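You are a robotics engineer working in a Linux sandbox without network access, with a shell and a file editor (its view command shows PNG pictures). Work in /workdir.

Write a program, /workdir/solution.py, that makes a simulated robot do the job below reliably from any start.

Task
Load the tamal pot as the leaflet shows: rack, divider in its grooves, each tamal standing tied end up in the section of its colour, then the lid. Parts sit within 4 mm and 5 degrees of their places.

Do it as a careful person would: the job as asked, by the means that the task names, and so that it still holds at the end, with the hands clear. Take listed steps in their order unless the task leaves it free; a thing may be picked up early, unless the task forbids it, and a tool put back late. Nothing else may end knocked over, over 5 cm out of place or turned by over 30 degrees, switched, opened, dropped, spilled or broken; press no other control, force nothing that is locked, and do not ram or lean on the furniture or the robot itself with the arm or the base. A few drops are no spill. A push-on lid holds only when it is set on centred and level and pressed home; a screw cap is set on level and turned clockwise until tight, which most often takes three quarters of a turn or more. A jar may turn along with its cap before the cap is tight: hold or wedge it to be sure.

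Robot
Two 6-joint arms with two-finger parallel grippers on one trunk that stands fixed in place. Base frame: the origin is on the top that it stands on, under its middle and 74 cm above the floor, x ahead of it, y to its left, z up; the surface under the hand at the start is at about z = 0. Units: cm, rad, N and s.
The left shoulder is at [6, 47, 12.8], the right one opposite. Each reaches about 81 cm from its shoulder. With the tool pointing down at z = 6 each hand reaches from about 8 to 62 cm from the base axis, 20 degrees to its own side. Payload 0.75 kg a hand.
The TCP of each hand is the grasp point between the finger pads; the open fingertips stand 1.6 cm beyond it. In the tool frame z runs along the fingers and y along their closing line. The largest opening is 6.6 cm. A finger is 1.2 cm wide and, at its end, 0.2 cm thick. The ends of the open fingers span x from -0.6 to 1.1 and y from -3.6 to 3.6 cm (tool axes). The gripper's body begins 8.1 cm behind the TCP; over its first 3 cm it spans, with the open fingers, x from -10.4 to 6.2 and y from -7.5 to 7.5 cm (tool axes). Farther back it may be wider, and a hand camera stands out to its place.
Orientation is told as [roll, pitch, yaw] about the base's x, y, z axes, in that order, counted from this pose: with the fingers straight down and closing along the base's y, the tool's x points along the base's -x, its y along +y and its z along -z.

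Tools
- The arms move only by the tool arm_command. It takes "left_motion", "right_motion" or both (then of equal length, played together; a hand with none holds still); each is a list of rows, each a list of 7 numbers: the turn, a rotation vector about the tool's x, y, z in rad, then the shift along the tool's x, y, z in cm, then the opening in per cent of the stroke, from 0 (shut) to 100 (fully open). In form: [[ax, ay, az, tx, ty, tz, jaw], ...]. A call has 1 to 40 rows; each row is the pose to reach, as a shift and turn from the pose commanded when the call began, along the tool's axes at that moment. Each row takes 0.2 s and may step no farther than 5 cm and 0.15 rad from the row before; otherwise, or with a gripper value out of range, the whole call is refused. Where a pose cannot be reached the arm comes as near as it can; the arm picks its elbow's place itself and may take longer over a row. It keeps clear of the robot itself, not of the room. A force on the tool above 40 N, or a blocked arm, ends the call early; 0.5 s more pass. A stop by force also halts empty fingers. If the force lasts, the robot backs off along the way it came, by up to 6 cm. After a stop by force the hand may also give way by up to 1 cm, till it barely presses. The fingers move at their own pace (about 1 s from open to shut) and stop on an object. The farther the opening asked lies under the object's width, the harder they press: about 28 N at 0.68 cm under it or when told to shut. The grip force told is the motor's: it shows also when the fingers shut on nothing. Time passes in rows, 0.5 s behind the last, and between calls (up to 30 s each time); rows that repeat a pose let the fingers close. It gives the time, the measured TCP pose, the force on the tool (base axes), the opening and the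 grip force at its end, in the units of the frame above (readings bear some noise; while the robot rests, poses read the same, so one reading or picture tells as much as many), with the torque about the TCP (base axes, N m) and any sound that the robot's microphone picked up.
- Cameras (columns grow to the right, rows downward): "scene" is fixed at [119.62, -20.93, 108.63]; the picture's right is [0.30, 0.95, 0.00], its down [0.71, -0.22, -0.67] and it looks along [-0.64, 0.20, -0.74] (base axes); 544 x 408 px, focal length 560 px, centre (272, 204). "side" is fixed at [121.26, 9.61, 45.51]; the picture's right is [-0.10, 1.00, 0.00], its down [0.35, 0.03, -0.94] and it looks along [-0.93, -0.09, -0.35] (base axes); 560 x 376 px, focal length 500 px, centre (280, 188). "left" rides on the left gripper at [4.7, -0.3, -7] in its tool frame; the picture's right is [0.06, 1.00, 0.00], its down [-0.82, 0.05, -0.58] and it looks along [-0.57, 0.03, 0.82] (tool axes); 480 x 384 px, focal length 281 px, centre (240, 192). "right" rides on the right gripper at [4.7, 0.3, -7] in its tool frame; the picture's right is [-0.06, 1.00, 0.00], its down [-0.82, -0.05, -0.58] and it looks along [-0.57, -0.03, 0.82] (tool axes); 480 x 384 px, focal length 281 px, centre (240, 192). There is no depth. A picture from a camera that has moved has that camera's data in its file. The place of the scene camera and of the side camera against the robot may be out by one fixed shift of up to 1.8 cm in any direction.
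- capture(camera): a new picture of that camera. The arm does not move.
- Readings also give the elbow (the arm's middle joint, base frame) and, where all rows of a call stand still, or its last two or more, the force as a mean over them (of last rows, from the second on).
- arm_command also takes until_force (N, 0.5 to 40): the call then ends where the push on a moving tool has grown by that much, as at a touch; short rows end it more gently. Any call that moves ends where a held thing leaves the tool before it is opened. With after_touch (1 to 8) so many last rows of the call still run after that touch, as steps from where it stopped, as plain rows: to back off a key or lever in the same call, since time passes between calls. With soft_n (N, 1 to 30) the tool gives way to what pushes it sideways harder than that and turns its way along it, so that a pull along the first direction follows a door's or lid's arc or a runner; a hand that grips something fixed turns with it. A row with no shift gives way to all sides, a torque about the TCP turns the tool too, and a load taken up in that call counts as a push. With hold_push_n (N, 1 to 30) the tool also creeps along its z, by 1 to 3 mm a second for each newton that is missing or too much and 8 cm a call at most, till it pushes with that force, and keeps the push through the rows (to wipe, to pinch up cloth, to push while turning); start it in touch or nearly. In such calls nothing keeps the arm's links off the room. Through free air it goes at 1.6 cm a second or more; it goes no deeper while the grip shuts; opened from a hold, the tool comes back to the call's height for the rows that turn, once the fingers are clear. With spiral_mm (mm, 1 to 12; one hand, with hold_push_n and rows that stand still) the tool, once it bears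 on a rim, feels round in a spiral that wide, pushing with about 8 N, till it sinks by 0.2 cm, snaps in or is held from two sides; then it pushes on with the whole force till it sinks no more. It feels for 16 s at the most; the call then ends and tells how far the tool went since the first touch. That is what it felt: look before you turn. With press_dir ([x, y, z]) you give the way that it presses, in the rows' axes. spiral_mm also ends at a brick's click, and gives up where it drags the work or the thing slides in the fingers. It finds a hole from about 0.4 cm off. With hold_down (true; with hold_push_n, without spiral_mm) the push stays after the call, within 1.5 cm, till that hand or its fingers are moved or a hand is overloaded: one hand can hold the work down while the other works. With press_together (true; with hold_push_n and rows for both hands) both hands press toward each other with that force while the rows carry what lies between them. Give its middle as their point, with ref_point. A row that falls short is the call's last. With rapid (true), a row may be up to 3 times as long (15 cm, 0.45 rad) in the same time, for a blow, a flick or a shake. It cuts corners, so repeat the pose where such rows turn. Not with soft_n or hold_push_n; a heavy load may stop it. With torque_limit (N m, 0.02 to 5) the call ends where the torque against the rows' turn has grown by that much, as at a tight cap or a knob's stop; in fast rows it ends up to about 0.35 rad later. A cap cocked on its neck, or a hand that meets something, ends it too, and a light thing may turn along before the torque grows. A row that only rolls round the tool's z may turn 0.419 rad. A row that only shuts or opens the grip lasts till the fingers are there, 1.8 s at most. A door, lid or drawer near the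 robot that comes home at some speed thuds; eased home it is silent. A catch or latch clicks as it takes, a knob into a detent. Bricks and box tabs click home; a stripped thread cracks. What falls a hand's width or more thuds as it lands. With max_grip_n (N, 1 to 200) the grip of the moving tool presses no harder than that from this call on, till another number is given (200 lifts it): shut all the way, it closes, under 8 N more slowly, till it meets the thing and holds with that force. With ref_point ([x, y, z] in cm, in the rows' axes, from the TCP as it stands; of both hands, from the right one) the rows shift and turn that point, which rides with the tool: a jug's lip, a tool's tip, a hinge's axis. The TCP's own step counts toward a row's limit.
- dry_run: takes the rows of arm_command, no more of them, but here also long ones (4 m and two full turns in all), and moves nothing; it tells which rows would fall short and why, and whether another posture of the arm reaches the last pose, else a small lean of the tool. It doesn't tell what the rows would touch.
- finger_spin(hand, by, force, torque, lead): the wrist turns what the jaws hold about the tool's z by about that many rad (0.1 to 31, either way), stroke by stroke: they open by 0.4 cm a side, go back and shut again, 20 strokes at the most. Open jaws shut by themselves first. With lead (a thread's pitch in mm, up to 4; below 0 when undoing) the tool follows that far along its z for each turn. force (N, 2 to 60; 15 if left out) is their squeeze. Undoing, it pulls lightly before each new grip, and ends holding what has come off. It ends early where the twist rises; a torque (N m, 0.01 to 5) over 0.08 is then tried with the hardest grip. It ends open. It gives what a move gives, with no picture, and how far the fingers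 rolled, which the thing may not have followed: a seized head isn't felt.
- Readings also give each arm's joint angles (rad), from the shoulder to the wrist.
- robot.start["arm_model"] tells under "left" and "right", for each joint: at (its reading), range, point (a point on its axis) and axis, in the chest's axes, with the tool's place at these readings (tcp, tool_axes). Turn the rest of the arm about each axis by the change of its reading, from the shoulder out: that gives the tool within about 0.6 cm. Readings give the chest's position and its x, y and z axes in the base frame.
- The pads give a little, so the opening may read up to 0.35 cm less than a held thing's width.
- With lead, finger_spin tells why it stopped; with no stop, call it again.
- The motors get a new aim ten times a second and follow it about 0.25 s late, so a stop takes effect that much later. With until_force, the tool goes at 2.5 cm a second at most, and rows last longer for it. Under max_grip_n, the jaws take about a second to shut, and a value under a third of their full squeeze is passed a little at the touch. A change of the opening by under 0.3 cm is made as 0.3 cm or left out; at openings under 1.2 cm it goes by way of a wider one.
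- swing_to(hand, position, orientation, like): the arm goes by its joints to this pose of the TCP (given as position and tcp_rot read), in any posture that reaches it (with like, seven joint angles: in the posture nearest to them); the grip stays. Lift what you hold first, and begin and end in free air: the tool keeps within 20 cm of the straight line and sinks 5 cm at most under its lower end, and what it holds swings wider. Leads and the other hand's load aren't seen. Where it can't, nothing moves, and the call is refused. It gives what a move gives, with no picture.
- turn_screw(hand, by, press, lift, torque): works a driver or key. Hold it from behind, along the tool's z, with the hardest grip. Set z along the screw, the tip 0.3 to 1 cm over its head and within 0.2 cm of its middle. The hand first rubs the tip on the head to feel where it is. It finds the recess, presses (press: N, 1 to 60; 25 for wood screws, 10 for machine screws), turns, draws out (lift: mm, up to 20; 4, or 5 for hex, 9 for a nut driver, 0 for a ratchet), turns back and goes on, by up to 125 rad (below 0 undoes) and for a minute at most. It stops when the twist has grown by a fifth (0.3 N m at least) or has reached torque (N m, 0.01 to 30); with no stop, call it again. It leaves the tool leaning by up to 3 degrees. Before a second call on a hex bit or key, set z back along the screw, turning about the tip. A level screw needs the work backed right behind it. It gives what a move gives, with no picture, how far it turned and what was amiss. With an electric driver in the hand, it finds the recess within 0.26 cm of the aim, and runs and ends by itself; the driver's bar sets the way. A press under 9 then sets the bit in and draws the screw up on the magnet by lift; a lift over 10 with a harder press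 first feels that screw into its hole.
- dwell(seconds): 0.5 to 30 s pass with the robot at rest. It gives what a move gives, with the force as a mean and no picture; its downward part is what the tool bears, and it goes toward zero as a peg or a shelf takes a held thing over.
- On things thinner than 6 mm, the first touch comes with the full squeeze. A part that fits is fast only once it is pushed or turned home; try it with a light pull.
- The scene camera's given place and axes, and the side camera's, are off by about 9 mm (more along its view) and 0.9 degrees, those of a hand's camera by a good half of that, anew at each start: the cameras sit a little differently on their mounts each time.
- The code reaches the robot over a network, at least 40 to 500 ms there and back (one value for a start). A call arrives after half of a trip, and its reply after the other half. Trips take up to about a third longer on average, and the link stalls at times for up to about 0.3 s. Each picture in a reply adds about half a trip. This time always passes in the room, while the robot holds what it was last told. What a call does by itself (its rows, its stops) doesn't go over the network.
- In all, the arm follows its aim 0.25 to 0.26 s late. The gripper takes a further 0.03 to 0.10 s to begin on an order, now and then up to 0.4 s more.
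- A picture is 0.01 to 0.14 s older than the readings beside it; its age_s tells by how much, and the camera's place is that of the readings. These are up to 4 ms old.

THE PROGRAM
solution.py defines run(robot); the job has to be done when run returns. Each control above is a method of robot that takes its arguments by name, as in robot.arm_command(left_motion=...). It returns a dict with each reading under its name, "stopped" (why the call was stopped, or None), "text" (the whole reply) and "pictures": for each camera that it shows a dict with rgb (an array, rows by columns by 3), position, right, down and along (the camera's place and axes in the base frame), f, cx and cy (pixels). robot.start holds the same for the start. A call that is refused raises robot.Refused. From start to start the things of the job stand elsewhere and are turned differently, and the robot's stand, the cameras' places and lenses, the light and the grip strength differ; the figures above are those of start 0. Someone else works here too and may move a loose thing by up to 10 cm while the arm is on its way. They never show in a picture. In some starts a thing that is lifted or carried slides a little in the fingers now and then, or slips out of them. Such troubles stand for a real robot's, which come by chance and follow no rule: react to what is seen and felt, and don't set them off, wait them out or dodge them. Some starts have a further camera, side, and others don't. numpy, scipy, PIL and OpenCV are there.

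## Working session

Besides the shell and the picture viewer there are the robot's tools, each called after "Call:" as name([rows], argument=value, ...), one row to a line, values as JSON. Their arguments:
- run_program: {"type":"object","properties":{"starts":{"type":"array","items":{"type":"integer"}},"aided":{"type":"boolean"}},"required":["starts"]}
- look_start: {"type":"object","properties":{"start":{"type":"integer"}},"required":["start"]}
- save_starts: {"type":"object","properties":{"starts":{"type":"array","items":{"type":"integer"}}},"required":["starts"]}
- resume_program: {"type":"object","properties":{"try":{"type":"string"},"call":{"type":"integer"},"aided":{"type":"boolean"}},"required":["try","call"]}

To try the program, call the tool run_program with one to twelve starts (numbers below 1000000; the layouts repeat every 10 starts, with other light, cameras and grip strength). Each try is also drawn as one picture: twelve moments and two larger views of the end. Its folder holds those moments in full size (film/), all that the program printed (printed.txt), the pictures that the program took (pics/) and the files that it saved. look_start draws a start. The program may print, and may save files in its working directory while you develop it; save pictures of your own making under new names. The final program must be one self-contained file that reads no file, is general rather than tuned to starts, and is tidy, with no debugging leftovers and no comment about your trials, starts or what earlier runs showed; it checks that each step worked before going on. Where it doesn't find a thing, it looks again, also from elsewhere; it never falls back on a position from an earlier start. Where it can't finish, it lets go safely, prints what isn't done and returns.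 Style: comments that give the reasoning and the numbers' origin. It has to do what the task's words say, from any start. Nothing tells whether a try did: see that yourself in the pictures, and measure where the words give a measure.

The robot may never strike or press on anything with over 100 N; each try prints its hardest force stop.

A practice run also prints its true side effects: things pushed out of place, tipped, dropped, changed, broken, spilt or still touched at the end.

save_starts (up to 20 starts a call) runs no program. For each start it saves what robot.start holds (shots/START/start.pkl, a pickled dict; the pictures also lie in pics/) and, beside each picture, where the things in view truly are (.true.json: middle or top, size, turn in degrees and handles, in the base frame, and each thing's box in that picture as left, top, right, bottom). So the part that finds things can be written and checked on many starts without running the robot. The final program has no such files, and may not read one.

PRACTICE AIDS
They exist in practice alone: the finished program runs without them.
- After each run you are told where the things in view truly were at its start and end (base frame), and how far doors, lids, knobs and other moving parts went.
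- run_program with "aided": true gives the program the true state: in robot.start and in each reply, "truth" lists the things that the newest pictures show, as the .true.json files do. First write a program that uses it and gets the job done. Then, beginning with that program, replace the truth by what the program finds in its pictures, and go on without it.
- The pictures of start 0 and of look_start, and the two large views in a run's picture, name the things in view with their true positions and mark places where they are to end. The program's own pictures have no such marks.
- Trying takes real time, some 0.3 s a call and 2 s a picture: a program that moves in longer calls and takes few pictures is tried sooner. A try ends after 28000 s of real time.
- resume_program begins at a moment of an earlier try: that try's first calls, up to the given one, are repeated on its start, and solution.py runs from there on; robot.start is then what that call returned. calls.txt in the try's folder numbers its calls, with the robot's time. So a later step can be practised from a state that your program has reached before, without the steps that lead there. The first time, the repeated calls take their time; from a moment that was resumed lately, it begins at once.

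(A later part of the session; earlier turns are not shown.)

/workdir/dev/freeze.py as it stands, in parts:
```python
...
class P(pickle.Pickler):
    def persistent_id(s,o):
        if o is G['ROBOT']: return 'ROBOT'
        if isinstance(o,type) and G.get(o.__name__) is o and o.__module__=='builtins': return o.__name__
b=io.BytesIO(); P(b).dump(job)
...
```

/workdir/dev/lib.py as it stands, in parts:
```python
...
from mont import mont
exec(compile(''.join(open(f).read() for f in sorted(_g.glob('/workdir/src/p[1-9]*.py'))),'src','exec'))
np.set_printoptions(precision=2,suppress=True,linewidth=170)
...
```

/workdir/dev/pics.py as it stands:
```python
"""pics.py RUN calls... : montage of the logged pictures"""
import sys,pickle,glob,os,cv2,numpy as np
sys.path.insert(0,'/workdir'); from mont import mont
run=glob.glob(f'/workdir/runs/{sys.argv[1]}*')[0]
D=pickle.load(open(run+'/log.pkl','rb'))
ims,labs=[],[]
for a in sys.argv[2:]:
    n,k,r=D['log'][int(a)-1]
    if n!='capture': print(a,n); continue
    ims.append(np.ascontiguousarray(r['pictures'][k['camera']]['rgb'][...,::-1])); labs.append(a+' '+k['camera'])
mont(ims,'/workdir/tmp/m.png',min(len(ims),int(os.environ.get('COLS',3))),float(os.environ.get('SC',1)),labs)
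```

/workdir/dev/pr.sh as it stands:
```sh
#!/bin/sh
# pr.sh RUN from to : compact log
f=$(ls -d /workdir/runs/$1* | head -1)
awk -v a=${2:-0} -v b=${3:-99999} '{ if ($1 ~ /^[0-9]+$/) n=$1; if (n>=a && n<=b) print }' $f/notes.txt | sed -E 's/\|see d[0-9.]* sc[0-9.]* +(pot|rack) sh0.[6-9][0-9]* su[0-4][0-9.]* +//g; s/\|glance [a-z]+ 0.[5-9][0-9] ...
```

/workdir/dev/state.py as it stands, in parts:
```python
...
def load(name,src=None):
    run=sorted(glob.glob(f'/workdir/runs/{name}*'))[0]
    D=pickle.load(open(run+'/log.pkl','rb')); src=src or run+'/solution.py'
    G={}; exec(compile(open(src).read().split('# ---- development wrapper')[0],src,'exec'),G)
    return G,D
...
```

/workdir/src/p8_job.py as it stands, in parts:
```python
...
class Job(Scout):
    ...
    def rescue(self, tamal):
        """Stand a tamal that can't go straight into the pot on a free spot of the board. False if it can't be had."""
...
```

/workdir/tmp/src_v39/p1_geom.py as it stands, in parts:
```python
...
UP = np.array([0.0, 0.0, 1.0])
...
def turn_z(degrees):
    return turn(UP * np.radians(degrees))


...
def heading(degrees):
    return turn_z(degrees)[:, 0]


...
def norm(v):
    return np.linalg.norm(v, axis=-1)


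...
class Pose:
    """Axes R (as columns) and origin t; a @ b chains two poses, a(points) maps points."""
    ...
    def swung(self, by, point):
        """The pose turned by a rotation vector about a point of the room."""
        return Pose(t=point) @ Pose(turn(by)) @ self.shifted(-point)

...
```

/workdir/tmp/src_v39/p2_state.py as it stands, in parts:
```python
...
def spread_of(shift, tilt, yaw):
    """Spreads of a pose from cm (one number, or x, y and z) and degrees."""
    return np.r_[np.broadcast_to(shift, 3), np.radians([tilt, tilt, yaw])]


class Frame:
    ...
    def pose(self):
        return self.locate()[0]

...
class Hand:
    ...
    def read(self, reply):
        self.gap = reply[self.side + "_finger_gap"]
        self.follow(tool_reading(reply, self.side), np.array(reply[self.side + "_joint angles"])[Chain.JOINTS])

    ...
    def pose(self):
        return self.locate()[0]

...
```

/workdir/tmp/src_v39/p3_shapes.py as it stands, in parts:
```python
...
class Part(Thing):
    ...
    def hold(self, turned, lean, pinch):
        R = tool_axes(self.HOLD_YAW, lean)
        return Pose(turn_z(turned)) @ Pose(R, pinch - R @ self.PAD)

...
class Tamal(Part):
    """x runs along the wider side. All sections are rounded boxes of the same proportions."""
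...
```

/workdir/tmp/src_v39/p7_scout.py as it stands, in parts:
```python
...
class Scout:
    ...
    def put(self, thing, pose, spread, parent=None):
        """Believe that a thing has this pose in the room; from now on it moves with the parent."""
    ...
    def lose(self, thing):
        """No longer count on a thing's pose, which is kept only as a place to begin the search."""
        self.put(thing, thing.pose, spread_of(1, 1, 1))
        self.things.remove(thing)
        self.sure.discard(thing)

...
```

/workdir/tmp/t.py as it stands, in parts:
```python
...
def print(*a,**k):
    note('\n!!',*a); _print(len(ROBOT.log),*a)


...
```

```bash
cd /workdir && cat src/p4_sight.py
```

```text
# ---------------------------------------------------------------- pictures

def sample(image, at):
    """Bilinear samples at pixel places (..., n, 2)."""
    at = np.asarray(at, np.float32)
    flat = at.reshape(-1, at.shape[-2], 2)
    values = cv2.remap(image, flat[..., 0], flat[..., 1], cv2.INTER_LINEAR, borderMode=cv2.BORDER_REPLICATE)
    return values.reshape(*at.shape[:-1], -1)


def blur(image, sigma):
    return cv2.GaussianBlur(image, (0, 0), sigma)


def chroma(rgb):
    """Red and blue against green, with the cameras' tone curve undone, so that shade changes neither."""
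    logs = np.log(rgb + 0.02) + 2.5 * rgb
    return logs[..., ::2] - logs[..., 1:2]


def step_strength(slope, kind):
    """How much a slope of (grey, blush, warmth) along the outward normal looks like that kind of step."""
    if kind == ANY:
        return norm(slope)
    channel, sign = {DARK: (0, 1), BRIGHT: (0, -1), REDDISH: (1, -1), GREENISH: (1, 1)}[kind]
    return sign * slope[..., channel]


Still = collections.namedtuple("Still", "pose")
Match = collections.namedtuple("Match", "score pose pictures")


class Picture:
    # Grey; blush, which is about zero on steel and on wood whatever the light's cast, above zero on
    # red and pink and below on green; and warmth, which tells wood from steel.
    CHANNELS = np.array([[0.33, 0.34, 0.33], [0.85, -1.35, 0.5], [0.7, 0.0, -0.7]], np.float32)
    FAINT = 0.008       # the least slope per pixel that is not grain, with mid grey at 0.5

    def __init__(self, data, camera, fingers=None):
        self.data, self.camera, self.fingers = data, camera, fingers
        self.f, self.centre = data["f"], np.array([data["cx"], data["cy"]]) - 0.5
        self.rgb = data["rgb"].astype(np.float32) / 255
        self.size = np.array(self.rgb.shape[1::-1])
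        self.channels = blur(self.rgb @ self.CHANNELS.T, 0.6) * np.float32(0.75 / np.percentile(self.rgb, 90))
        self.wood, self.maps = np.median(camera.wood, axis=0).astype(np.float32), {}

    def still(self):
        """Keep the picture good for searches after its camera has moved on."""
        self.clear(self.centre)
        self.camera = Still(self.camera.pose)
        return self

    def pixels(self, seen):
        """Pixel places of points in the camera's own frame."""
        return self.f * seen[..., :2] / np.maximum(seen[..., 2:], 0.3) + self.centre

    def project(self, points):
        return self.pixels(self.camera.pose.inverse()(points))

    def clear(self, at, margin=4):
        """Which pixel places lie in the picture and off the fingers."""
        if "clear" not in self.maps:
            free = np.zeros(self.size[::-1], np.uint8)
            free[1:-1, 1:-1] = 1
            for solid in self.fingers.solids() if self.fingers else ():
                hull = cv2.convexHull(self.pixels(self.camera.local.inverse()(solid)).astype(np.int32))
                cv2.fillConvexPoly(free, hull, 0)
            self.maps["clear"] = cv2.erode(free, np.ones((2 * margin + 1,) * 2, np.uint8)) > 0
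        return self.maps["clear"][self.cells(at)]

    def cells(self, at):
        column, row = np.moveaxis(np.clip(np.rint(at), 0, self.size - 1).astype(int), -1, 0)
        return row, column

    def husks(self):
        """For each husk, from 0 to 1: how surely each pixel has its colour, and how well it may have it.

        Counted from the wood's, the chroma is about (-0.7, -0.15) for green, (1.25, 0.3) for red,
        (0.35, 0.65) for pink, (-0.4, 0.65) for steel and paper, and (-1.0, 1.0) for the table.
        """
        soft = blur(self.rgb, 1.0)
        red, blue = np.moveaxis(chroma(soft) - self.wood, -1, 0)
        blush = 0.85 * red + 0.52 * blue
        # Where the red channel clips, the blue one still tells red from pink; in full glare pink turns white.
        clipped = np.clip((soft[..., 0] - 0.93) / 0.05, 0, 1)
        deep = (1 - clipped) * (red - 0.3 * blue - 0.47) + clipped * (0.47 - blue)
        margins = ([np.minimum(-0.27 - blush, 0.55 - blue) - clipped] * 2,
                   [np.minimum(blush - 0.45, deep + doubt) for doubt in (0, 0.15)],
                   [np.minimum(blush - 0.25 + glare * clipped, -deep) for glare in (0.12, 0.5)])
        return [np.clip(0.5 + np.dstack(pair) / 0.18, 0, 1) for pair in margins]

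    def moved(self, image, way):
        """The image as it is that many pixels away from each pixel."""
        return cv2.warpAffine(image, np.float32([[1, 0, -way[0]], [0, 1, -way[1]]]), self.size)

    def darkness(self, radius):
        """How much darker each pixel is than all that surrounds it at a little over that radius."""
        size = 2 * int(np.ceil(1.3 * radius + 1.5)) + 1
        if ("dark", size) not in self.maps:
            grey = blur(self.channels[..., 0], max(0.5, 0.3 * radius))
            around = cv2.morphologyEx(grey, cv2.MORPH_CLOSE, cv2.getStructuringElement(cv2.MORPH_ELLIPSE, (size, size)))
            self.maps["dark", size] = 1 - grey / (around + 1e-3)
        return self.maps["dark", size]

    def likeness(self, kind, direction, slack):
        """From 0 to 255: an outline of that kind, with its normal in that sixteenth, passes within slack pixels."""
        if kind >= HUSK and (direction or slack):
            return self.likeness(kind, 0, 0)
        if (kind, direction, slack) not in self.maps:
            if "slopes" not in self.maps:
                soft = blur(self.channels, 0.7)
                self.maps["slopes"] = [cv2.Sobel(soft, -1, *d, scale=0.125) for d in ((1, 0), (0, 1))]
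            c, s = heading(direction * 22.5)[:2].astype(np.float32)
            dx, dy = self.maps["slopes"]
            if kind >= HUSK:
                match = self.husks[kind - HUSK][..., 1]
            elif kind == DOT:
                match = np.clip(self.darkness(direction) / 0.3, 0, 1)
            elif kind == LINE:
                sides = [self.moved(self.channels[..., 0], (k * c, k * s)) for k in (-2.5, 2.5)]
                ends = [self.moved(self.channels[..., 0], (-k * s, k * c)) for k in (-1.5, 1.5)]
                match = np.clip((np.minimum(*ends) - np.maximum(*sides)) / 0.05, 0, 1)
            elif kind >= HUSK_EDGE:
                inside, outside = (self.moved(self.husks[kind - HUSK_EDGE], (k * c, k * s)) for k in (-2.5, 1.5))
                match = (inside * (1 - outside)).max(axis=-1)
            else:
                across, along = step_strength(c * dx + s * dy, kind), step_strength(c * dy - s * dx, kind)
                match = np.maximum(across, 0) ** 2 / (across ** 2 + 6 * along ** 2 + (1.5 * self.FAINT) ** 2)
            square = np.ones((2 * slack + 1,) * 2, np.uint8)
            self.maps[kind, direction, slack] = cv2.dilate((255 * match + 0.5).astype(np.uint8), square)
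        return self.maps[kind, direction, slack]

    def find_edges(self, at, normals, kinds, reach):
        """For each place, the offset along its normal to the best edge of its kind, and that edge's strength."""
        offsets = np.arange(-reach - 2.5, reach + 2.6, 0.5)
        line = at[:, None] + offsets[None, :, None] * normals[:, None]
        beside = normals[:, None, ::-1] * [1, -1]
        profile = sum(sample(self.channels, line + k * beside) for k in (-1.5, 0, 1.5)) / 3
        slope = (profile[:, 7:-3] - profile[:, 3:-7]) / 2
        strength = np.zeros(slope.shape[:2])
        for kind in set(kinds):
            if kind == LINE:
                grey = profile[kinds == kind, :, 0]
                middle, left, right = grey[:, 5:-5], grey[:, :-10], grey[:, 10:]
                strength[kinds == kind] = (middle - (left + right) / 2) / 2 * (middle > np.maximum(left, right))
            elif kind >= HUSK_EDGE:
                # A bright background bleeds into the husk's colour, so the step tells the edge's place.
                husk = sample(self.husks[kind - HUSK_EDGE], line[kinds == kind])
                leaves = (husk[:, :-10] * (1 - 0.7 * husk[:, 8:-2])).max(axis=-1)
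                strength[kinds == kind] = (norm(slope[kinds == kind]) + self.FAINT) * leaves
            else:
                strength[kinds == kind] = step_strength(slope[kinds == kind], kind)
        offsets = offsets[6:-6]
        before, peak, after = strength[:, :-2], strength[:, 1:-1], strength[:, 2:]
        # Of several edges, a nearer one may be fainter.
        merit = np.where((peak >= before) & (peak > after), peak, 0) * np.exp(-(offsets / reach) ** 2)
        best = np.arange(len(at)), merit.argmax(axis=1)
        between = 0.25 * (before[best] - after[best]) / np.minimum(before[best] - 2 * peak[best] + after[best], -1e-9)
        return offsets[best[1]] + between, np.where(merit[best] > 0, peak[best], 0)

    def find_dots(self, at, radius):
        """The middle of the dark spot at each place, and how dark it is."""
        darkness = self.darkness(np.median(radius))
        steps = np.linspace(-1, 1, 11)
        disc = np.array([p for p in itertools.product(steps, steps) if np.hypot(*p) <= 1])
        window = disc * (1.2 * radius + 2)[:, None, None]
        for _ in range(4):
            values = sample(darkness, at[:, None] + window)[..., 0]
            depth = values.max(axis=1)
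            weight = np.maximum(values - 0.35 * depth[:, None], 0) + 1e-9
            at = at + np.einsum("nk,nkc->nc", weight, window) / weight.sum(axis=1)[:, None]
        return at, depth


class Sight:
    """Finds things in pictures by their outlines, and feeds what it measures to the belief."""
    HOLE = 0.35         # radius of the rack's holes, and about that of the hub's bore

    def __init__(self, belief, things, arms):
        self.belief, self.things, self.arms = belief, things, arms

    def hidden(self, picture, thing, points):
        """Which points lie behind the other things or behind an arm."""
        eye, hidden = picture.camera.pose.t, np.zeros(len(points), bool)
        for other in self.things:
            if other is not thing:
                into = other.pose.inverse()
                hidden |= other.hides(into(eye), into(points))
        for arm in self.arms:
            if arm.fingers is not picture.fingers:
                hidden |= passes(eye, points, arm.balls(arm.hand.q, arm.hand.gap) * [1, 1, 1, 0.85])
        return hidden

    def sample_wood(self, picture, pot):
        """Learn the camera's cast from the board round the pot, where it is neither dark nor in full glare."""
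        points = pot.pose(np.vstack([ring(radius, 0, np.arange(0, 360, 6)) for radius in (10, 11, 12, 13)]))
        at = picture.project(points)
        rgb = picture.rgb[picture.cells(at)]
        rgb = rgb[picture.clear(at) & ~self.hidden(picture, None, points) & (rgb[:, 0] > 0.3) & (rgb[:, 1] < 0.92)]
        red, blue = chroma(rgb).T
        # Where the red channel clips, it is taken at the wood's usual ratio to the blue one.
        picture.camera.wood = np.vstack([picture.camera.wood, np.c_[np.where(rgb[:, 0] > 0.96, -0.68 * blue, red), blue]])

    def visible(self, picture, thing, pose):
        """The part of the thing's outline, at that pose, which nothing known hides."""
        eye = pose.inverse()(picture.camera.pose.t)
        outline = thing.outline(eye)
        outline.keep(outline.points[:, 2] > thing.sunk(pose))
        return outline.keep(~thing.hides(eye, outline.points) & ~self.hidden(picture, thing, pose(outline.points)))

    @staticmethod
    def drawn(picture, outline, pose):
        """The outline's pixel places, outward normals and depths."""
        seen = picture.camera.pose.inverse() @ pose
        points = seen(outline.points)
        at = picture.pixels(points)
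        along = unit(picture.pixels(seen(outline.points + 0.01 * unit(outline.tangents))) - at)
        normals = along[:, ::-1] * [1, -1]
        outward = picture.pixels(seen(outline.points + 0.01 * outline.outward)) - at
        return at, normals * np.where(np.sum(normals * outward, axis=1) < 0, -1, 1)[:, None], points[:, 2]

    def scores(self, picture, thing, pose, shifts, slack):
        """How well the outline matches at each shift of that pose, from 0 to 1."""
        outline = self.visible(picture, thing, pose)
        if not len(outline.points):
            return np.zeros(len(shifts))
        _, normals, depth = self.drawn(picture, outline, pose)
        slack = max(slack, min(3, int(thing.ROUGH * picture.f / max(np.median(depth), 1))))
        at = picture.project(pose(outline.points)[:, None] + shifts)
        clear = np.ones(at.shape[:2], bool) if thing is picture.fingers else picture.clear(at)
        rows, columns = picture.cells(at)
        directions = np.rint(np.degrees(np.arctan2(normals[:, 1], normals[:, 0])) / 22.5).astype(int)
        directions %= np.where(np.isin(outline.kind, (ANY, LINE)), 8, 16)
        sizes = np.clip(np.rint(self.HOLE * picture.f / np.maximum(depth, 1)), 1, 12).astype(int)
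        directions = np.where(outline.kind < DOT, directions, sizes)
        match = np.zeros(clear.shape)
        for kind, direction in set(zip(outline.kind, directions)):
            i = (outline.kind == kind) & (directions == direction)
            match[i] = picture.likeness(kind, direction, slack)[rows[i], columns[i]] * clear[i] / 255
        # A few points that match by chance must not beat a whole outline.
        edge = outline.kind < HUSK
        score = match[edge].sum(axis=0) / (clear[edge].sum(axis=0) + 0.15 * edge.sum() + 8)
        return score if edge.all() else score * (match[~edge].sum(axis=0) + 0.5) / (clear[~edge].sum(axis=0) + 1)

    def search(self, picture, thing, pose, reach, swing=0.0, coarse=False, taken=()):
        """The best match within reach (cm) and swing (degrees) of a standing pose: (score, pose)."""
        per_pixel = norm(pose.t - picture.camera.pose.t) / picture.f
        while True:
            slack = int(np.clip(np.ceil(reach / per_pixel / 25), 1, 4)) + (coarse and thing.SYMMETRY == 360)
            step = 1.5 * slack * per_pixel
            line = np.arange(-np.ceil(reach / step), np.ceil(reach / step) + 1) * step
            shifts = np.array([(x, y, 0) for x in line for y in line if np.hypot(x, y) <= reach + step])
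            turn_step = np.degrees(1.3 * step / thing.SPAN)
            yaws = np.linspace(-swing, swing, 2 * int(np.ceil(swing / turn_step)) + 1)
            poses = [Pose(turn_z(yaw) @ pose.R, pose.t) for yaw in yaws]
            table = np.array([self.scores(picture, thing, p, shifts, slack) for p in poses])
            for other in taken:
                table[:, norm((pose.t + shifts - other.pose.t)[:, :2]) < thing.GIRTH + other.GIRTH] = 0
            # Slack makes the top flat; its middle is the answer.
            i, j = np.unravel_index(table.argmax(), table.shape)
            near = (table >= 0.97 * table[i, j]) & (norm(shifts - shifts[j]) < 2.5 * step) \
                & (np.abs(np.arange(len(yaws)) - i) <= 2)[:, None]
            rows, columns = np.nonzero(near)
            pose = Pose(turn_z(yaws[rows].mean()) @ pose.R, pose.t + shifts[columns].mean(axis=0))
            if slack == 1 or coarse:
                return table[i, j], pose
            reach, swing = 3 * step, min(swing, 2 * turn_step)

    def scan(self, picture, thing, centre, reach, yaw=0.0, count=3):
        """The best separate matches of a standing thing anywhere within reach of a place, best first."""
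        eye = picture.camera.pose.t
        tile = min(reach, 0.11 * norm(centre - eye) + 2)
        line = np.arange(-np.ceil(reach / tile), np.ceil(reach / tile) + 1) * 1.4 * tile
        places = np.array([(centre[0] + x, centre[1] + y, thing.GROUND) for x in line for y in line
                           if np.hypot(x, y) < reach + 0.3 * tile])
        at = picture.project(places + 4 * UP)
        edge = 0.7 * picture.f * tile / norm(places - eye)[:, None]
        in_view = np.all((at > -edge) & (at < picture.size + edge), axis=1)
        taken = [other for other in self.things if other is not thing]
        found = [self.search(picture, thing, Pose(turn_z(yaw), place), tile, thing.SYMMETRY / 2, True, taken)
                 for place in places[in_view]]
        found = sorted(found, key=lambda match: -match[0])[:2 * count]
        found = [self.search(picture, thing, pose, 0.15 * tile, min(thing.SYMMETRY, 60 / thing.SPAN), taken=taken)
                 for _, pose in found]
        best = []
        for score, pose in sorted(found, key=lambda match: -match[0]):
            if all(norm(pose.t - other.t) > 3 for _, other in best):
                best.append((score, pose))
        return best[:count]

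    def best(self, pictures, thing, poses, shifts, slack, cost=0.0):
        """The best match in all pictures of one of the poses at one of the shifts: (score, pose).

        The cost, by pose and shift, decides between matches that are nearly as good.
        """
        table = np.mean([[self.scores(picture, thing, pose, shifts, slack) for pose in poses] for picture in pictures], axis=0)
        i, j = np.unravel_index((table * (1 - cost)).argmax(), table.shape)
        return table[i, j], poses[i].shifted(shifts[j])

    def climb(self, pictures, thing, pose, slack):
        """Shift and turn a pose about its middle, in steps that suit the slack, as long as the match improves."""
        step = 0.15 * slack
        shifts = step * grid(*[range(-2, 3)] * 3)
        for _ in range(6):
            axes = pose.R.T[:2 + (thing.SPAN > 1 and thing.SYMMETRY > 0)]
            poses = [pose] + [pose.swung(axis * step / max(3.5, thing.SPAN), thing.middle(pose)) for axis in (*axes, *-axes)]
            cost = 0.002 * (norm(shifts) / step + (np.arange(len(poses)) > 0)[:, None])
            before, (score, pose) = pose, self.best(pictures, thing, poses, shifts, slack, cost)
            if np.allclose(pose.t, before.t):
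                break
        return score, pose

    def husk_poses(self, pictures, tamal, centre, reach):
        """Rough poses for a tamal in any attitude: along the space that all pictures show in its colour."""
        line, heights = np.arange(-reach, reach, 0.5), np.arange(0.5, 18, 0.5)
        cells = grid(centre[0] + line, centre[1] + line, heights)
        husk = np.array([picture.husks[tamal.number][picture.cells(picture.project(cells))] > 0.5 for picture in pictures])
        some = np.flatnonzero(husk[..., 0].sum(axis=0) >= 2)
        # A picture tells nothing of a cell that is hidden, or that lies before a known tamal of that colour.
        known = np.reshape([(*other.pose(z * UP), 2.2) for other in self.things for z in range(1, 11)
                            if other.name == tamal.name], (-1, 4))
        tells = np.array([picture.clear(picture.project(cells[some])) & ~self.hidden(picture, tamal, cells[some])
                          & ~passes(picture.camera.pose.t, cells[some], known, beyond=True) for picture in pictures])
        solid = np.zeros(len(cells), bool)
        solid[some] = (tells.sum(axis=0) >= 2) & np.all(husk[:, some, 1] | ~tells, axis=0)
        labels = ndimage.label(ndimage.binary_dilation(solid.reshape(len(line), len(line), -1)))[0].ravel() * solid
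        sizes = np.bincount(labels)
        for label in [k for k in np.argsort(-sizes) if k and sizes[k] > 25][:3]:
            lump = cells[labels == label]
            middle, longest = lump.mean(axis=0), np.linalg.eigh(np.cov(lump.T))[1][:, -1]
            for axis in (longest, -longest, UP):
                level = heading(bearing(axis) + 90)
                R, top = np.c_[level, np.cross(axis, level), axis], np.percentile((lump - middle) @ axis, 97)
                # Either all of it shows, or only the tied end.
                yield from (Pose(R, middle - back * axis) for back in (4.5, tamal.HEIGHT - top))

    def fallen_poses(self, pictures, part):
        """Rough poses for a steel part that may have come to lie at any height below where it was last known."""
        last, line = part.pose, np.arange(-6, 6.1, 0.8)
        tilts = [np.radians(tilt) * heading(way) for tilt in (14, 28) for way in range(0, 360, 45)] + [0 * UP]
        for z in np.arange(last.t[2], 0, -1.2):
            level = Pose(turn_z(last.yaw), (*last.t[:2], z))
            poses = [level.swung(tilt, part.middle(level)) for tilt in tilts]
            yield self.best(pictures, part, poses, grid(line, line, [0]), 4)[1]

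    def hunt(self, pictures, part, centre, reach):
        """The best match of a part in any attitude, in pictures from several sides."""
        rough = self.husk_poses(pictures, part, centre, reach) if isinstance(part, Tamal) else self.fallen_poses(pictures, part)
        twins = [other.middle(other.pose) for other in self.things if other is not part and other.name == part.name]
        matches = [(0.0, pose) for pose in (part.pose, part.origin, *rough) if pose]
        for slack, turns, keep in ((4, [0], 4), (2, [0], 2), (1, {0, part.SYMMETRY / 2}, 1)):
            matches = [self.climb(pictures, part, pose @ Pose(turn_z(by)), slack) for _, pose in matches for by in turns]
            # A match that lies on a known tamal is that one.
            matches = [(score * all(norm(part.middle(pose) - twin) > part.GIRTH for twin in twins), pose)
                       for score, pose in matches]
            # Few things come to rest on their heads, so that takes a clearly better match.
            matches = sorted(matches, key=lambda match: -match[0] * (0.85 if match[1].tilt > 120 else 1))[:keep]
        return Match(*matches[0], pictures)

    def measure(self, picture, thing, pose, reach):
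        """Pair outline points with what is found within reach (pixels) of them."""
        outline = self.visible(picture, thing, pose)
        at, _, depth = self.drawn(picture, outline.keep(outline.kind < HUSK), pose)
        if thing is picture.fingers:
            outline.keep(np.all((at > 4) & (at < picture.size - 5), axis=1))
        else:
            outline.keep(picture.clear(at) & (depth > 1))
        at, normals, depth = self.drawn(picture, outline, pose)
        edge, dot = outline.kind != DOT, outline.kind == DOT
        found, good = at.copy(), np.zeros(len(at), bool)
        if edge.any():
            offset, strength = picture.find_edges(at[edge], normals[edge], outline.kind[edge], reach)
            found[edge] += offset[:, None] * normals[edge]
            good[edge] = strength > picture.FAINT
        if dot.any():
            found[dot], darkness = picture.find_dots(at[dot], self.HOLE * picture.f / depth[dot])
            good[dot] = darkness > 0.15
        # A dot is measured twice, along both axes of the picture.
        rows = np.r_[np.flatnonzero(good), np.flatnonzero(good & dot)]
        normals[dot] = [1, 0]
        normals = normals[rows]
        normals[good.sum():] = [0, 1]
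        return dict(thing=thing, points=outline.points[rows], found=found[rows], normals=normals,
                    curve=outline.curve[rows], dot=dot[rows], expected=len(at) + dot.sum(),
                    near=np.maximum(1.2, thing.ROUGH * picture.f / depth[rows]))

    def misses(self, picture, pairs):
        """The pixel misses of the pairs, and how each unknown would shrink them."""
        camera, camera_twists = picture.camera.locate()
        pose, twists = pairs["thing"].frame.locate()
        points = pose(pairs["points"])
        seen = camera.inverse()(points)
        normals = pairs["normals"]
        miss = np.sum((pairs["found"] - picture.pixels(seen)) * normals, axis=1)
        way = np.c_[normals, -np.sum(normals * seen[:, :2], axis=1) / seen[:, 2]] * picture.f / seen[:, 2:]
        way = way @ camera.R.T
        return miss, np.c_[np.cross(points, way), way] @ (twists - camera_twists)

    def fit(self, picture, thing, pose):
        """Update the belief from a thing's outline near that pose.

        Gives the share of the outline that matches, and by how many spreads the belief had to move.
        """
        belief = self.belief
        prior, certainty = belief.x.copy(), np.linalg.inv(belief.P)
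        for reach, tolerance in ((5.0, 4.0), (3.0, 1.5), (2.0, 1.0)):
            pairs = self.measure(picture, thing, pose, reach)
            if len(pairs["points"]) < 9:
                return 0.0, 0.0
            for iteration in range(4):
                miss, J = self.misses(picture, pairs)
                # The guess may lie far from the belief, so at first no pair counts as an outlier.
                trust = np.ones(len(miss)) if reach == 5.0 and iteration == 0 else 1 / (1 + (miss / tolerance) ** 2) ** 2
                weight = trust / np.where(pairs["dot"], 0.4, 0.6) ** 2
                A = certainty + J.T @ (weight[:, None] * J)
                b = certainty @ (prior - belief.x) + J.T @ (weight * miss)
                # Blur shifts a whole edge alike, by some 0.4 pixels: many points on it don't average that out.
                for curve in set(pairs["curve"][~pairs["dot"]]):
                    w = weight * (pairs["curve"] == curve)
                    common = 1 / (w.sum() + 1 / 0.4 ** 2)
                    A -= common * np.outer(w @ J, w @ J)
                    b -= common * (w @ J) * (w @ miss)
                belief.x += np.linalg.solve(A, b)
            pose = thing.pose
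        belief.P = np.linalg.inv(A)
        share = np.sum(np.abs(self.misses(picture, pairs)[0]) < pairs["near"]) / (pairs["expected"] + 4)
        return share, np.sqrt((belief.x - prior) @ certainty @ (belief.x - prior))
```

```bash
cd /workdir && cat tmp/x1.py && cat tmp/pics.py && W=230 dev/pr.sh 041_start145 205 300 | head -120
```

```text
def experiment(job):
    arm=job.arms[0]; t=[t for t in job.tamales if t.colour=='pink']
    t=min(t,key=lambda t:norm(t.pose.t-[18.4,24,1]))
    t.slot=Tamal.SLOTS[0]; plan=job.planner.stance(t,t.pose,job.pot)
    turned=0 if abs(wrap(bearing(plan.hold.R[:,1])-180))<90 else 180
    hold=t.hold(turned,0,10.2*UP)
    arm.opening=3.8
    job.travel(arm,t.hover(t.pose,hold)); job.see(arm.look(),t)
    for h in (10.6,10.2,9.9,9.6,9.3,9.0,8.7,8.4):
        hold=t.hold(turned,0,h*UP)
        arm.settle(t.pose@hold,t.PAD,0.1,4)
        g=arm.grip(0.0,6.5); arm.look()
        print('tips at %.2f gap %.2f'%(t.pose.inverse()(arm.pose([0.45,0,1.5]))[2],g))
        if h in (9.6,9.3):
            p=arm.pose
            try:
                arm.move(p.shifted(1.5*UP),speed=5.); arm.look(); print('   lifted gap',arm.hand.gap); arm.move(p,speed=4.)
            except Failed as e: print(e)
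        arm.grip(3.8)
import sys,pickle,glob,numpy as np,cv2,os
sys.path.insert(0,'/workdir'); from mont import mont
run=sorted(glob.glob(f'/workdir/runs/{sys.argv[1]}*'))[0]
D=pickle.load(open(run+'/log.pkl','rb')); ims=[];labs=[]
for n in map(int,sys.argv[2:]):
    name,k,r=D['log'][n-1]
    ims.append(np.ascontiguousarray(r['pictures'][k['camera']]['rgb'][...,::-1])); labs.append(str(n))
mont(ims,'/workdir/tmp/m.png',int(os.environ.get('COLS',3)),float(os.environ.get('SC',1.3)),labs)
205 |gap 2.62
207 |gap 2.62 |load sc0.66 ang0 [-0.19 -0. 0.25] sh0.74 su1.8 
210 |gap 2.62 |load sc0.68 ang3 [ 0.1 -0. -0.2] sh0.82 su1.2 sh0.70 su1.8 |at [-2.07 3.25 14.29] tilt [-0.98 -0.71] yaw 120.2 [0.5, -0.8, -0.9]
211 |to [-1.95 3.38 4.3 ]
213 |land [0.06 0.27 0.14]
214 |land [-0.01 0.2 0.11]
218 |see d0.23 sc0.62 sh0.74 su1.8 |see d0.22 sc0.56 sh0.71 su1.8 |home [-2.12 3.24 3.11] tilt [-0.5 -0.01] yaw 120.2
== red tamal risk 5.3 left yaw -135 lean 30 seat 120 [13.51 10.38 1.21]
223 |see d0.33 sc0.68 sh0.76 su1.6 
227 |see d0.10 sc0.73 sh0.76 su1.1 
228 |gap 2.66
230 |gap 2.66 |load sc0.58 ang2 [-0.25 -0. 0.37] sh0.68 su1.2 
!! STOP stopped in row 15 (left hand): the held thing left the tool
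TROUBLE 
!! the left arm was stopped in row 15 (left hand): the held thing left the tool.
234 |glance leaflet 0.76
237 |see d0.30 sc0.00 pink tamal NO |see d0.29 sc0.00 pink tamal NO
239 |see d0.29 sc0.00 pink tamal NO |see d0.28 sc0.00 pink tamal NO
241 |see d0.29 sc0.00 pink tamal NO |see d0.29 sc0.00 pink tamal NO
243 |see d0.29 sc0.00 pink tamal NO |see d0.29 sc0.03 pink tamal NO |hunt red tamal sc0.69 [28.92 4.08 4.77] axis [0.46 0.18 0.87]
246 |see d0.18 sc0.39 sh0.83 su1.0 |see d0.18 sc0.46 sh0.85 su1.0 |see d0.17 sc0.39 sh0.75 su2.3 |see d0.17 sc0.52 sh0.65 su1.1 |see d0.18 sc0.46 sh0.80 su1.1 
TROUBLE 
!! no arm can take the red tamal.
== pink tamal risk 4.0 left yaw -135 lean 20 seat -120 [18.86 24.59 1.19]
252 |see d0.35 sc0.73 sh0.80 su1.1 
254 |see d0.10 sc0.73 sh0.82 su1.0 
260 |gap 2.66
262 |gap 2.66 |load sc0.62 ang1 [-0.25 0. 0.2 ] sh0.76 su1.8 
265 |gap 2.66 |load sc0.69 ang0 [ 0.06 -0. -0.13] sh0.83 su0.6 sh0.81 su1.2 |at [-5.21 -2.72 14.54] tilt [0.23 0.92] yaw -119.2 [-0.7, 1.9, -1.8]
267 |to [-5.27 -2.29 4.3 ]
269 |land [ 0.23 -0.29 0.28]
270 |land [ 0.29 -0.09 0.23]
271 |land [ 0.34 -0.1 0.11]
272 |land [ 0.33 -0.15 0.11]
273 |land [ 0.32 -0.17 0.12]
274 |land [ 0.32 -0.3 0.14]
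275 |land [ 0.34 -0.23 0.13]
276 |land [ 0.32 -0.28 0.13]
277 |land [ 0.42 -0.22 0.05]
278 |land [ 0.39 -0.22 0.08]
282 |see d0.23 sc0.22 pink tamal NO |see d0.28 sc0.46 sh0.45 su2.3 |home [-4.7 -2.68 2.98] tilt [0.82 0.39] yaw -120.3
== pink tamal risk 4.4 left yaw -135 lean 20 seat -120 [ 9.87 23.89 1.19]
287 |see d0.35 sc0.73 sh0.75 su1.5 
292 |see d0.11 sc0.72 sh0.84 su1.1 
293 |gap 2.66
295 |gap 2.66 |load sc0.60 ang0 [-0.25 0. 0.2 ] sh0.79 su1.8 
298 |gap 2.66 |load sc0.60 ang0 [-0. 0. -0.] sh0.76 su0.7 sh0.79 su0.8 |at [-1.82 -3.69 14.54] tilt [-0.07 0.72] yaw -119.1 [0.4, -2.4, 0.1]
299 |to [-1.95 -3.38 4.3 ]
```

View /workdir/tmp/m.png

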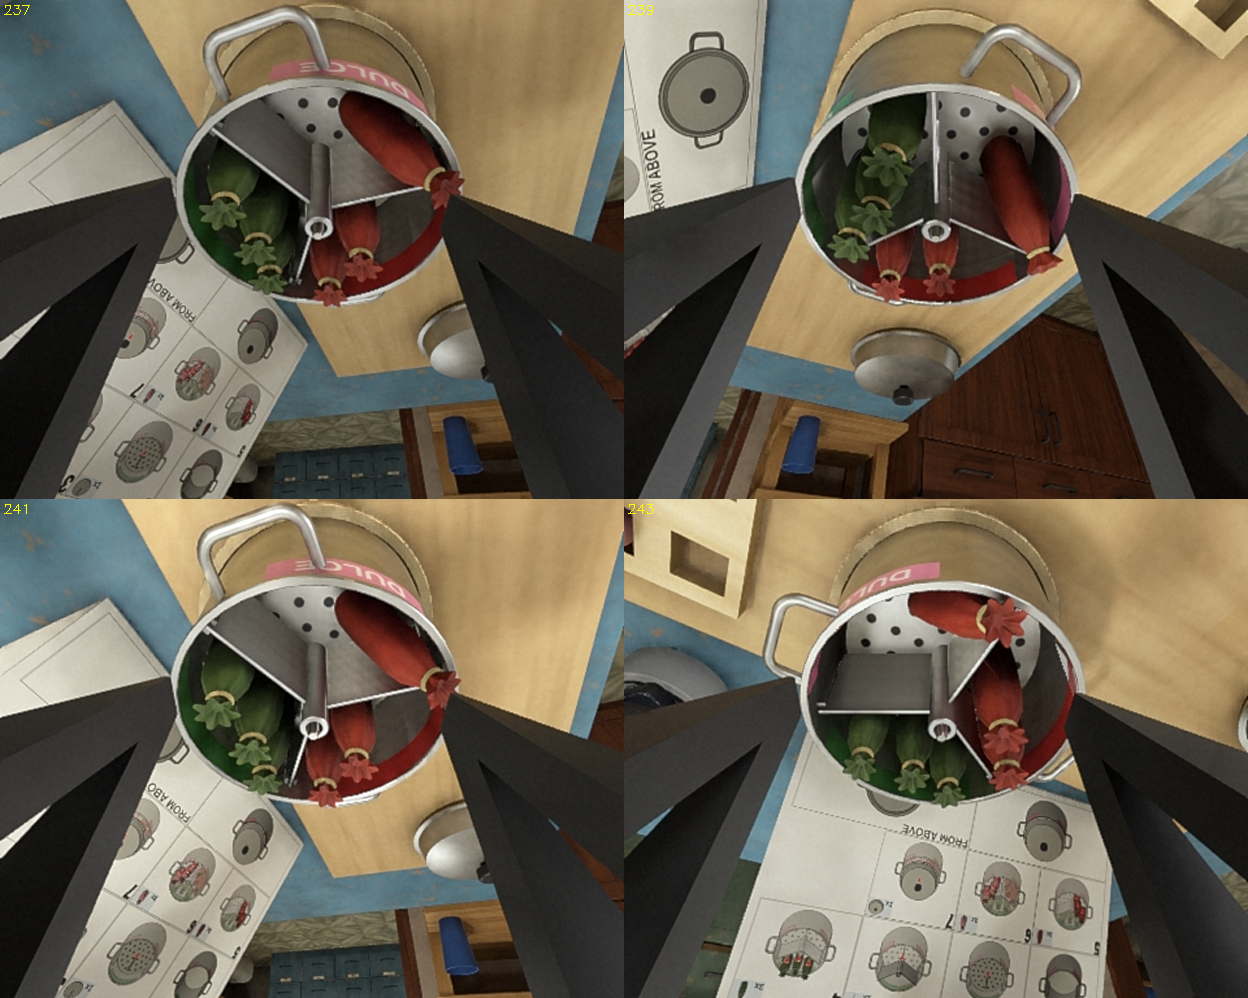

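```bash
cd /workdir && cat dev/state.py && cat dev/ed.py && cat > tmp/cover.py <<'E'
"""share of leaning in-pot poses for which a rescue is planned"""
import sys,pickle,io,base64,zlib,time
import numpy as np,glob
src=''.join(open(f).read() for f in sorted(glob.glob('/workdir/src/p[1-9]*.py')))
G={'note':lambda *a:None,'__name__':'builtins'}; exec(src,G); exec(open('/workdir/tmp/st_041_start145_233.py').read(),G)
class U(pickle.Unpickler):
    def persistent_load(s,k): return None if k=='ROBOT' else G[k]
job=U(io.BytesIO(zlib.decompress(base64.b64decode(G['_STATE'])))).load()
globals().update({k:v for k,v in G.items() if not k.startswith('__')})
np.set_printoptions(precision=2,suppress=True,linewidth=200)
for a in job.arms: a.load=None
stray=[t for t in job.tamales if t.colour=='red' and t not in job.done][0]
pinks=[t for t in job.tamales if t.colour=='pink']
H=np.array([0.4,1.5,3,4.5,6,7.5,8.8,10.0]); Rr=np.array([1.45,1.55,1.55,1.5,1.45,1.35,1.2,1.1])
def clash(p,others):
    pts=p(H[:,None]*UP); r=norm(pts[:,:2])
    if np.any((r+Rr>8.55)&(pts[:,2]<11.5+Rr*np.sin(np.radians(p.tilt)))): return True
    if np.any((r-Rr<0.9)&(pts[:,2]<12.3)): return True
    for a in (60,180,300):
        if np.any((pts@heading(a)>0)&(np.abs(pts@heading(a+90))<Rr+0.1)&(pts[:,2]<10.45+Rr*np.sin(np.radians(p.tilt)))): return True
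    for o in others:
        if np.any(norm(pts[:,:2]-o)<Rr+1.4): return True
    return False
rng=np.random.default_rng(1); N=int(sys.argv[1]); res=[]
while len(res)<N:
    n=rng.integers(0,3); slots=[pinks[0].section((*s,0))[:2] for s in (Tamal.SLOTS if rng.random()<.5 else Tamal.SLOTS[::-1])[:n]]
    foot=np.sqrt(rng.uniform(2.5**2,7**2))*heading(240+rng.uniform(-55,55))+Tamal.REST*UP; way=rng.uniform(0,360); yaw=rng.uniform(0,180)
    mk=lambda tilt: Pose(turn_z(yaw),foot).swung(np.radians(tilt)*heading(way+90),foot+1.4*heading(way))
    if clash(mk(0),slots): continue
    tilt=next((t for t in range(1,91) if clash(mk(t),slots)),90)-1
    if tilt<12: continue
    for t,s in zip(pinks,slots+[None]*3):
        if s is not None: job.put(t,job.pot.pose@Pose(t=(*s,Tamal.REST)),spread_of(.1,1,1),job.pot.frame)
        elif t in job.things: job.lose(t)
    job.put(stray,job.pot.pose@mk(tilt),spread_of(.1,1,1),job.pot.frame)
    places=[job.pot.pose.t]+[(p.origin or p.pose).t for p in (job.rack,job.divider,job.lid)]
    spots=[(a+b)[:2]/2 for a,b in itertools.combinations_with_replacement(places,2)]
    t0=time.process_time(); pl=job.planner.rescue(stray,spots,job.pot); head=mk(tilt)(10*UP)
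    res.append(bool(pl.arm))
    print('n%d tilt %2d head r %.1f z %.1f'%(n,tilt,norm(head[:2]),head[2]), 'risk %.0f %s h %.1f lean %.0f endtilt %.0f'%(pl.risk,pl.arm.side,pl.hold(stray.PAD)[2],180-pl.hold.tilt,pl.end.tilt) if pl.arm else 'NONE','%.0fs'%(time.process_time()-t0),flush=True)
print(np.mean(res))
E
OPENBLAS_NUM_THREADS=1 timeout 550 python3 tmp/cover.py 40
```

```text
"""state.get(RUN, n): replays a logged try up to call n with its own solution (or src) and gives (G, job, log)"""
import sys,pickle,glob,os,io,contextlib,numpy as np
class End(BaseException): pass
class Refused(Exception): pass
def side_of(k): return 'left' if 'left_motion' in k or k.get('hand')=='left' else 'right'
class Mock:
    Refused=Refused
    def __init__(s,D,upto,hook=None): s.D=D; s.start=D['start']; s.log=[]; s.upto=upto; s.last=D['start']; s.hook=hook; s.extra=0
    def __getattr__(s,name):
        def call(**kw):
            L=s.D['log']
            if s.hook: s.hook()
            if len(s.log)>=min(s.upto,len(L)): raise End
            if name=='capture':
                while len(s.log)<len(L) and L[len(s.log)][0]!='capture':
                    s.log.append(L[len(s.log)])
                    if not isinstance(s.log[-1][2],str): s.last=s.log[-1][2]
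                if len(s.log)>=len(L): raise End
            n,k,r=L[len(s.log)]
            if name!='capture' and n=='capture' and s.extra<12:
                s.extra+=1; return dict(s.last,stopped=None)
            s.extra=0
            if n!=name or k.get('camera')!=kw.get('camera'): print('DIVERGED at',len(s.log)+1,n,name,file=sys.stderr); raise End
            s.log.append((n,k,r))
            if isinstance(r,str): raise Refused(r)
            if name!='capture': s.last=r
            return r
        return call
def load(name,src=None):
    run=sorted(glob.glob(f'/workdir/runs/{name}*'))[0]
    D=pickle.load(open(run+'/log.pkl','rb')); src=src or run+'/solution.py'
    G={}; exec(compile(open(src).read().split('# ---- development wrapper')[0],src,'exec'),G)
    return G,D
def get(name,upto=10**6,src=None,quiet=True):
    G,D=load(name,src)
    G['ECHO']=not quiet; M=G['ROBOT']=Mock(D,upto); job=G['Job'](M)
    with contextlib.redirect_stdout(io.StringIO() if quiet else sys.stdout):
        try:
            if hasattr(job,"begin"): job.begin()
            job.work()
        except End: pass
        except G['Failed'] as e: print('failed',e,file=sys.stderr)
    return G,job,D
def sub(f,a,b,n=1):
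    f='/workdir/src/'+f if '/' not in f else f
    s=open(f).read(); assert s.count(a)>=1,(f,a); open(f,'w').write(s.replace(a,b) if n==0 else s.replace(a,b,n))
def between(f,a,b,new):
    f='/workdir/src/'+f if '/' not in f else f
    s=open(f).read(); i=s.index(a); j=s.index(b,i) if b else len(s); open(f,'w').write(s[:i]+new+s[j:])
n1 tilt 33 head r 2.5 z 12.2 risk 21 left h 7.9 lean 45 endtilt 0 4s
n2 tilt 17 head r 7.6 z 13.0 risk 48 left h 7.9 lean 30 endtilt 90 4s
n2 tilt 19 head r 7.5 z 13.0 NONE 3s
n0 tilt 12 head r 7.6 z 13.1 risk 22 right h 7.8 lean 15 endtilt 0 5s
n0 tilt 18 head r 4.4 z 13.0 risk 13 left h 8.0 lean 60 endtilt 0 7s
n0 tilt 12 head r 7.2 z 13.1 risk 25 left h 7.9 lean 30 endtilt 0 3s
n0 tilt 20 head r 7.6 z 12.9 risk 15 right h 7.9 lean 45 endtilt 0 5s
n0 tilt 21 head r 7.7 z 12.9 risk 18 right h 7.9 lean 45 endtilt 0 5s
n0 tilt 34 head r 7.4 z 12.1 risk 24 right h 7.9 lean 45 endtilt 0 3s
n1 tilt 24 head r 5.6 z 12.7 risk 16 left h 7.9 lean 45 endtilt 0 5s
n0 tilt 29 head r 5.9 z 12.5 NONE 3s
n0 tilt 29 head r 7.7 z 12.5 NONE 3s
n0 tilt 33 head r 3.3 z 12.2 risk 20 left h 8.0 lean 60 endtilt 0 3s
n0 tilt 23 head r 5.1 z 12.8 risk 16 left h 8.1 lean 75 endtilt 0 7s
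n0 tilt 22 head r 5.2 z 12.8 risk 16 right h 7.8 lean 0 endtilt 0 8s
n1 tilt 16 head r 5.9 z 13.0 risk 16 left h 7.9 lean 45 endtilt 0 4s
n0 tilt 26 head r 7.8 z 12.6 risk 16 right h 8.0 lean 60 endtilt 0 4s
n0 tilt 18 head r 4.3 z 13.0 risk 15 left h 8.0 lean 60 endtilt 0 7s
n0 tilt 12 head r 7.6 z 13.1 risk 12 right h 7.9 lean 45 endtilt 0 5s
n0 tilt 32 head r 4.7 z 12.3 risk 19 left h 8.0 lean 60 endtilt 0 4s
n0 tilt 18 head r 3.5 z 13.0 risk 13 left h 8.0 lean 60 endtilt 0 6s
n1 tilt 17 head r 7.6 z 13.0 risk 20 right h 7.9 lean 30 endtilt 0 5s
n0 tilt 24 head r 7.5 z 12.7 NONE 3s
n0 tilt 25 head r 1.8 z 12.7 risk 15 left h 8.0 lean 60 endtilt 0 6s
n0 tilt 28 head r 7.8 z 12.5 risk 17 right h 8.0 lean 60 endtilt 0 5s
n0 tilt 18 head r 7.6 z 13.0 risk 17 right h 7.9 lean 45 endtilt 0 5s
n1 tilt 31 head r 2.0 z 12.3 risk 23 left h 7.9 lean 45 endtilt 0 3s
n0 tilt 18 head r 7.6 z 13.0 NONE 3s
n1 tilt 28 head r 5.3 z 12.5 risk 18 left h 8.0 lean 60 endtilt 0 4s
n0 tilt 16 head r 2.8 z 13.0 risk 16 left h 7.9 lean 45 endtilt 0 4s
n1 tilt 33 head r 7.6 z 12.2 NONE 3s
n2 tilt 20 head r 7.5 z 12.9 NONE 3s
n1 tilt 29 head r 7.7 z 12.5 NONE 3s
n0 tilt 31 head r 4.0 z 12.3 risk 21 left h 7.9 lean 45 endtilt 0 4s
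n0 tilt 15 head r 1.9 z 13.1 risk 12 left h 8.0 lean 60 endtilt 0 6s
n0 tilt 28 head r 7.8 z 12.5 risk 26 right h 7.8 lean 15 endtilt 0 5s
n0 tilt 18 head r 7.5 z 13.0 risk 15 right h 7.9 lean 30 endtilt 0 5s
n0 tilt 33 head r 7.5 z 12.2 risk 25 right h 7.9 lean 45 endtilt 0 4s
n1 tilt 13 head r 6.4 z 13.1 risk 16 left h 7.9 lean 45 endtilt 0 6s
n0 tilt 22 head r 5.7 z 12.8 risk 16 right h 7.8 lean 0 endtilt 0 6s
0.8
```

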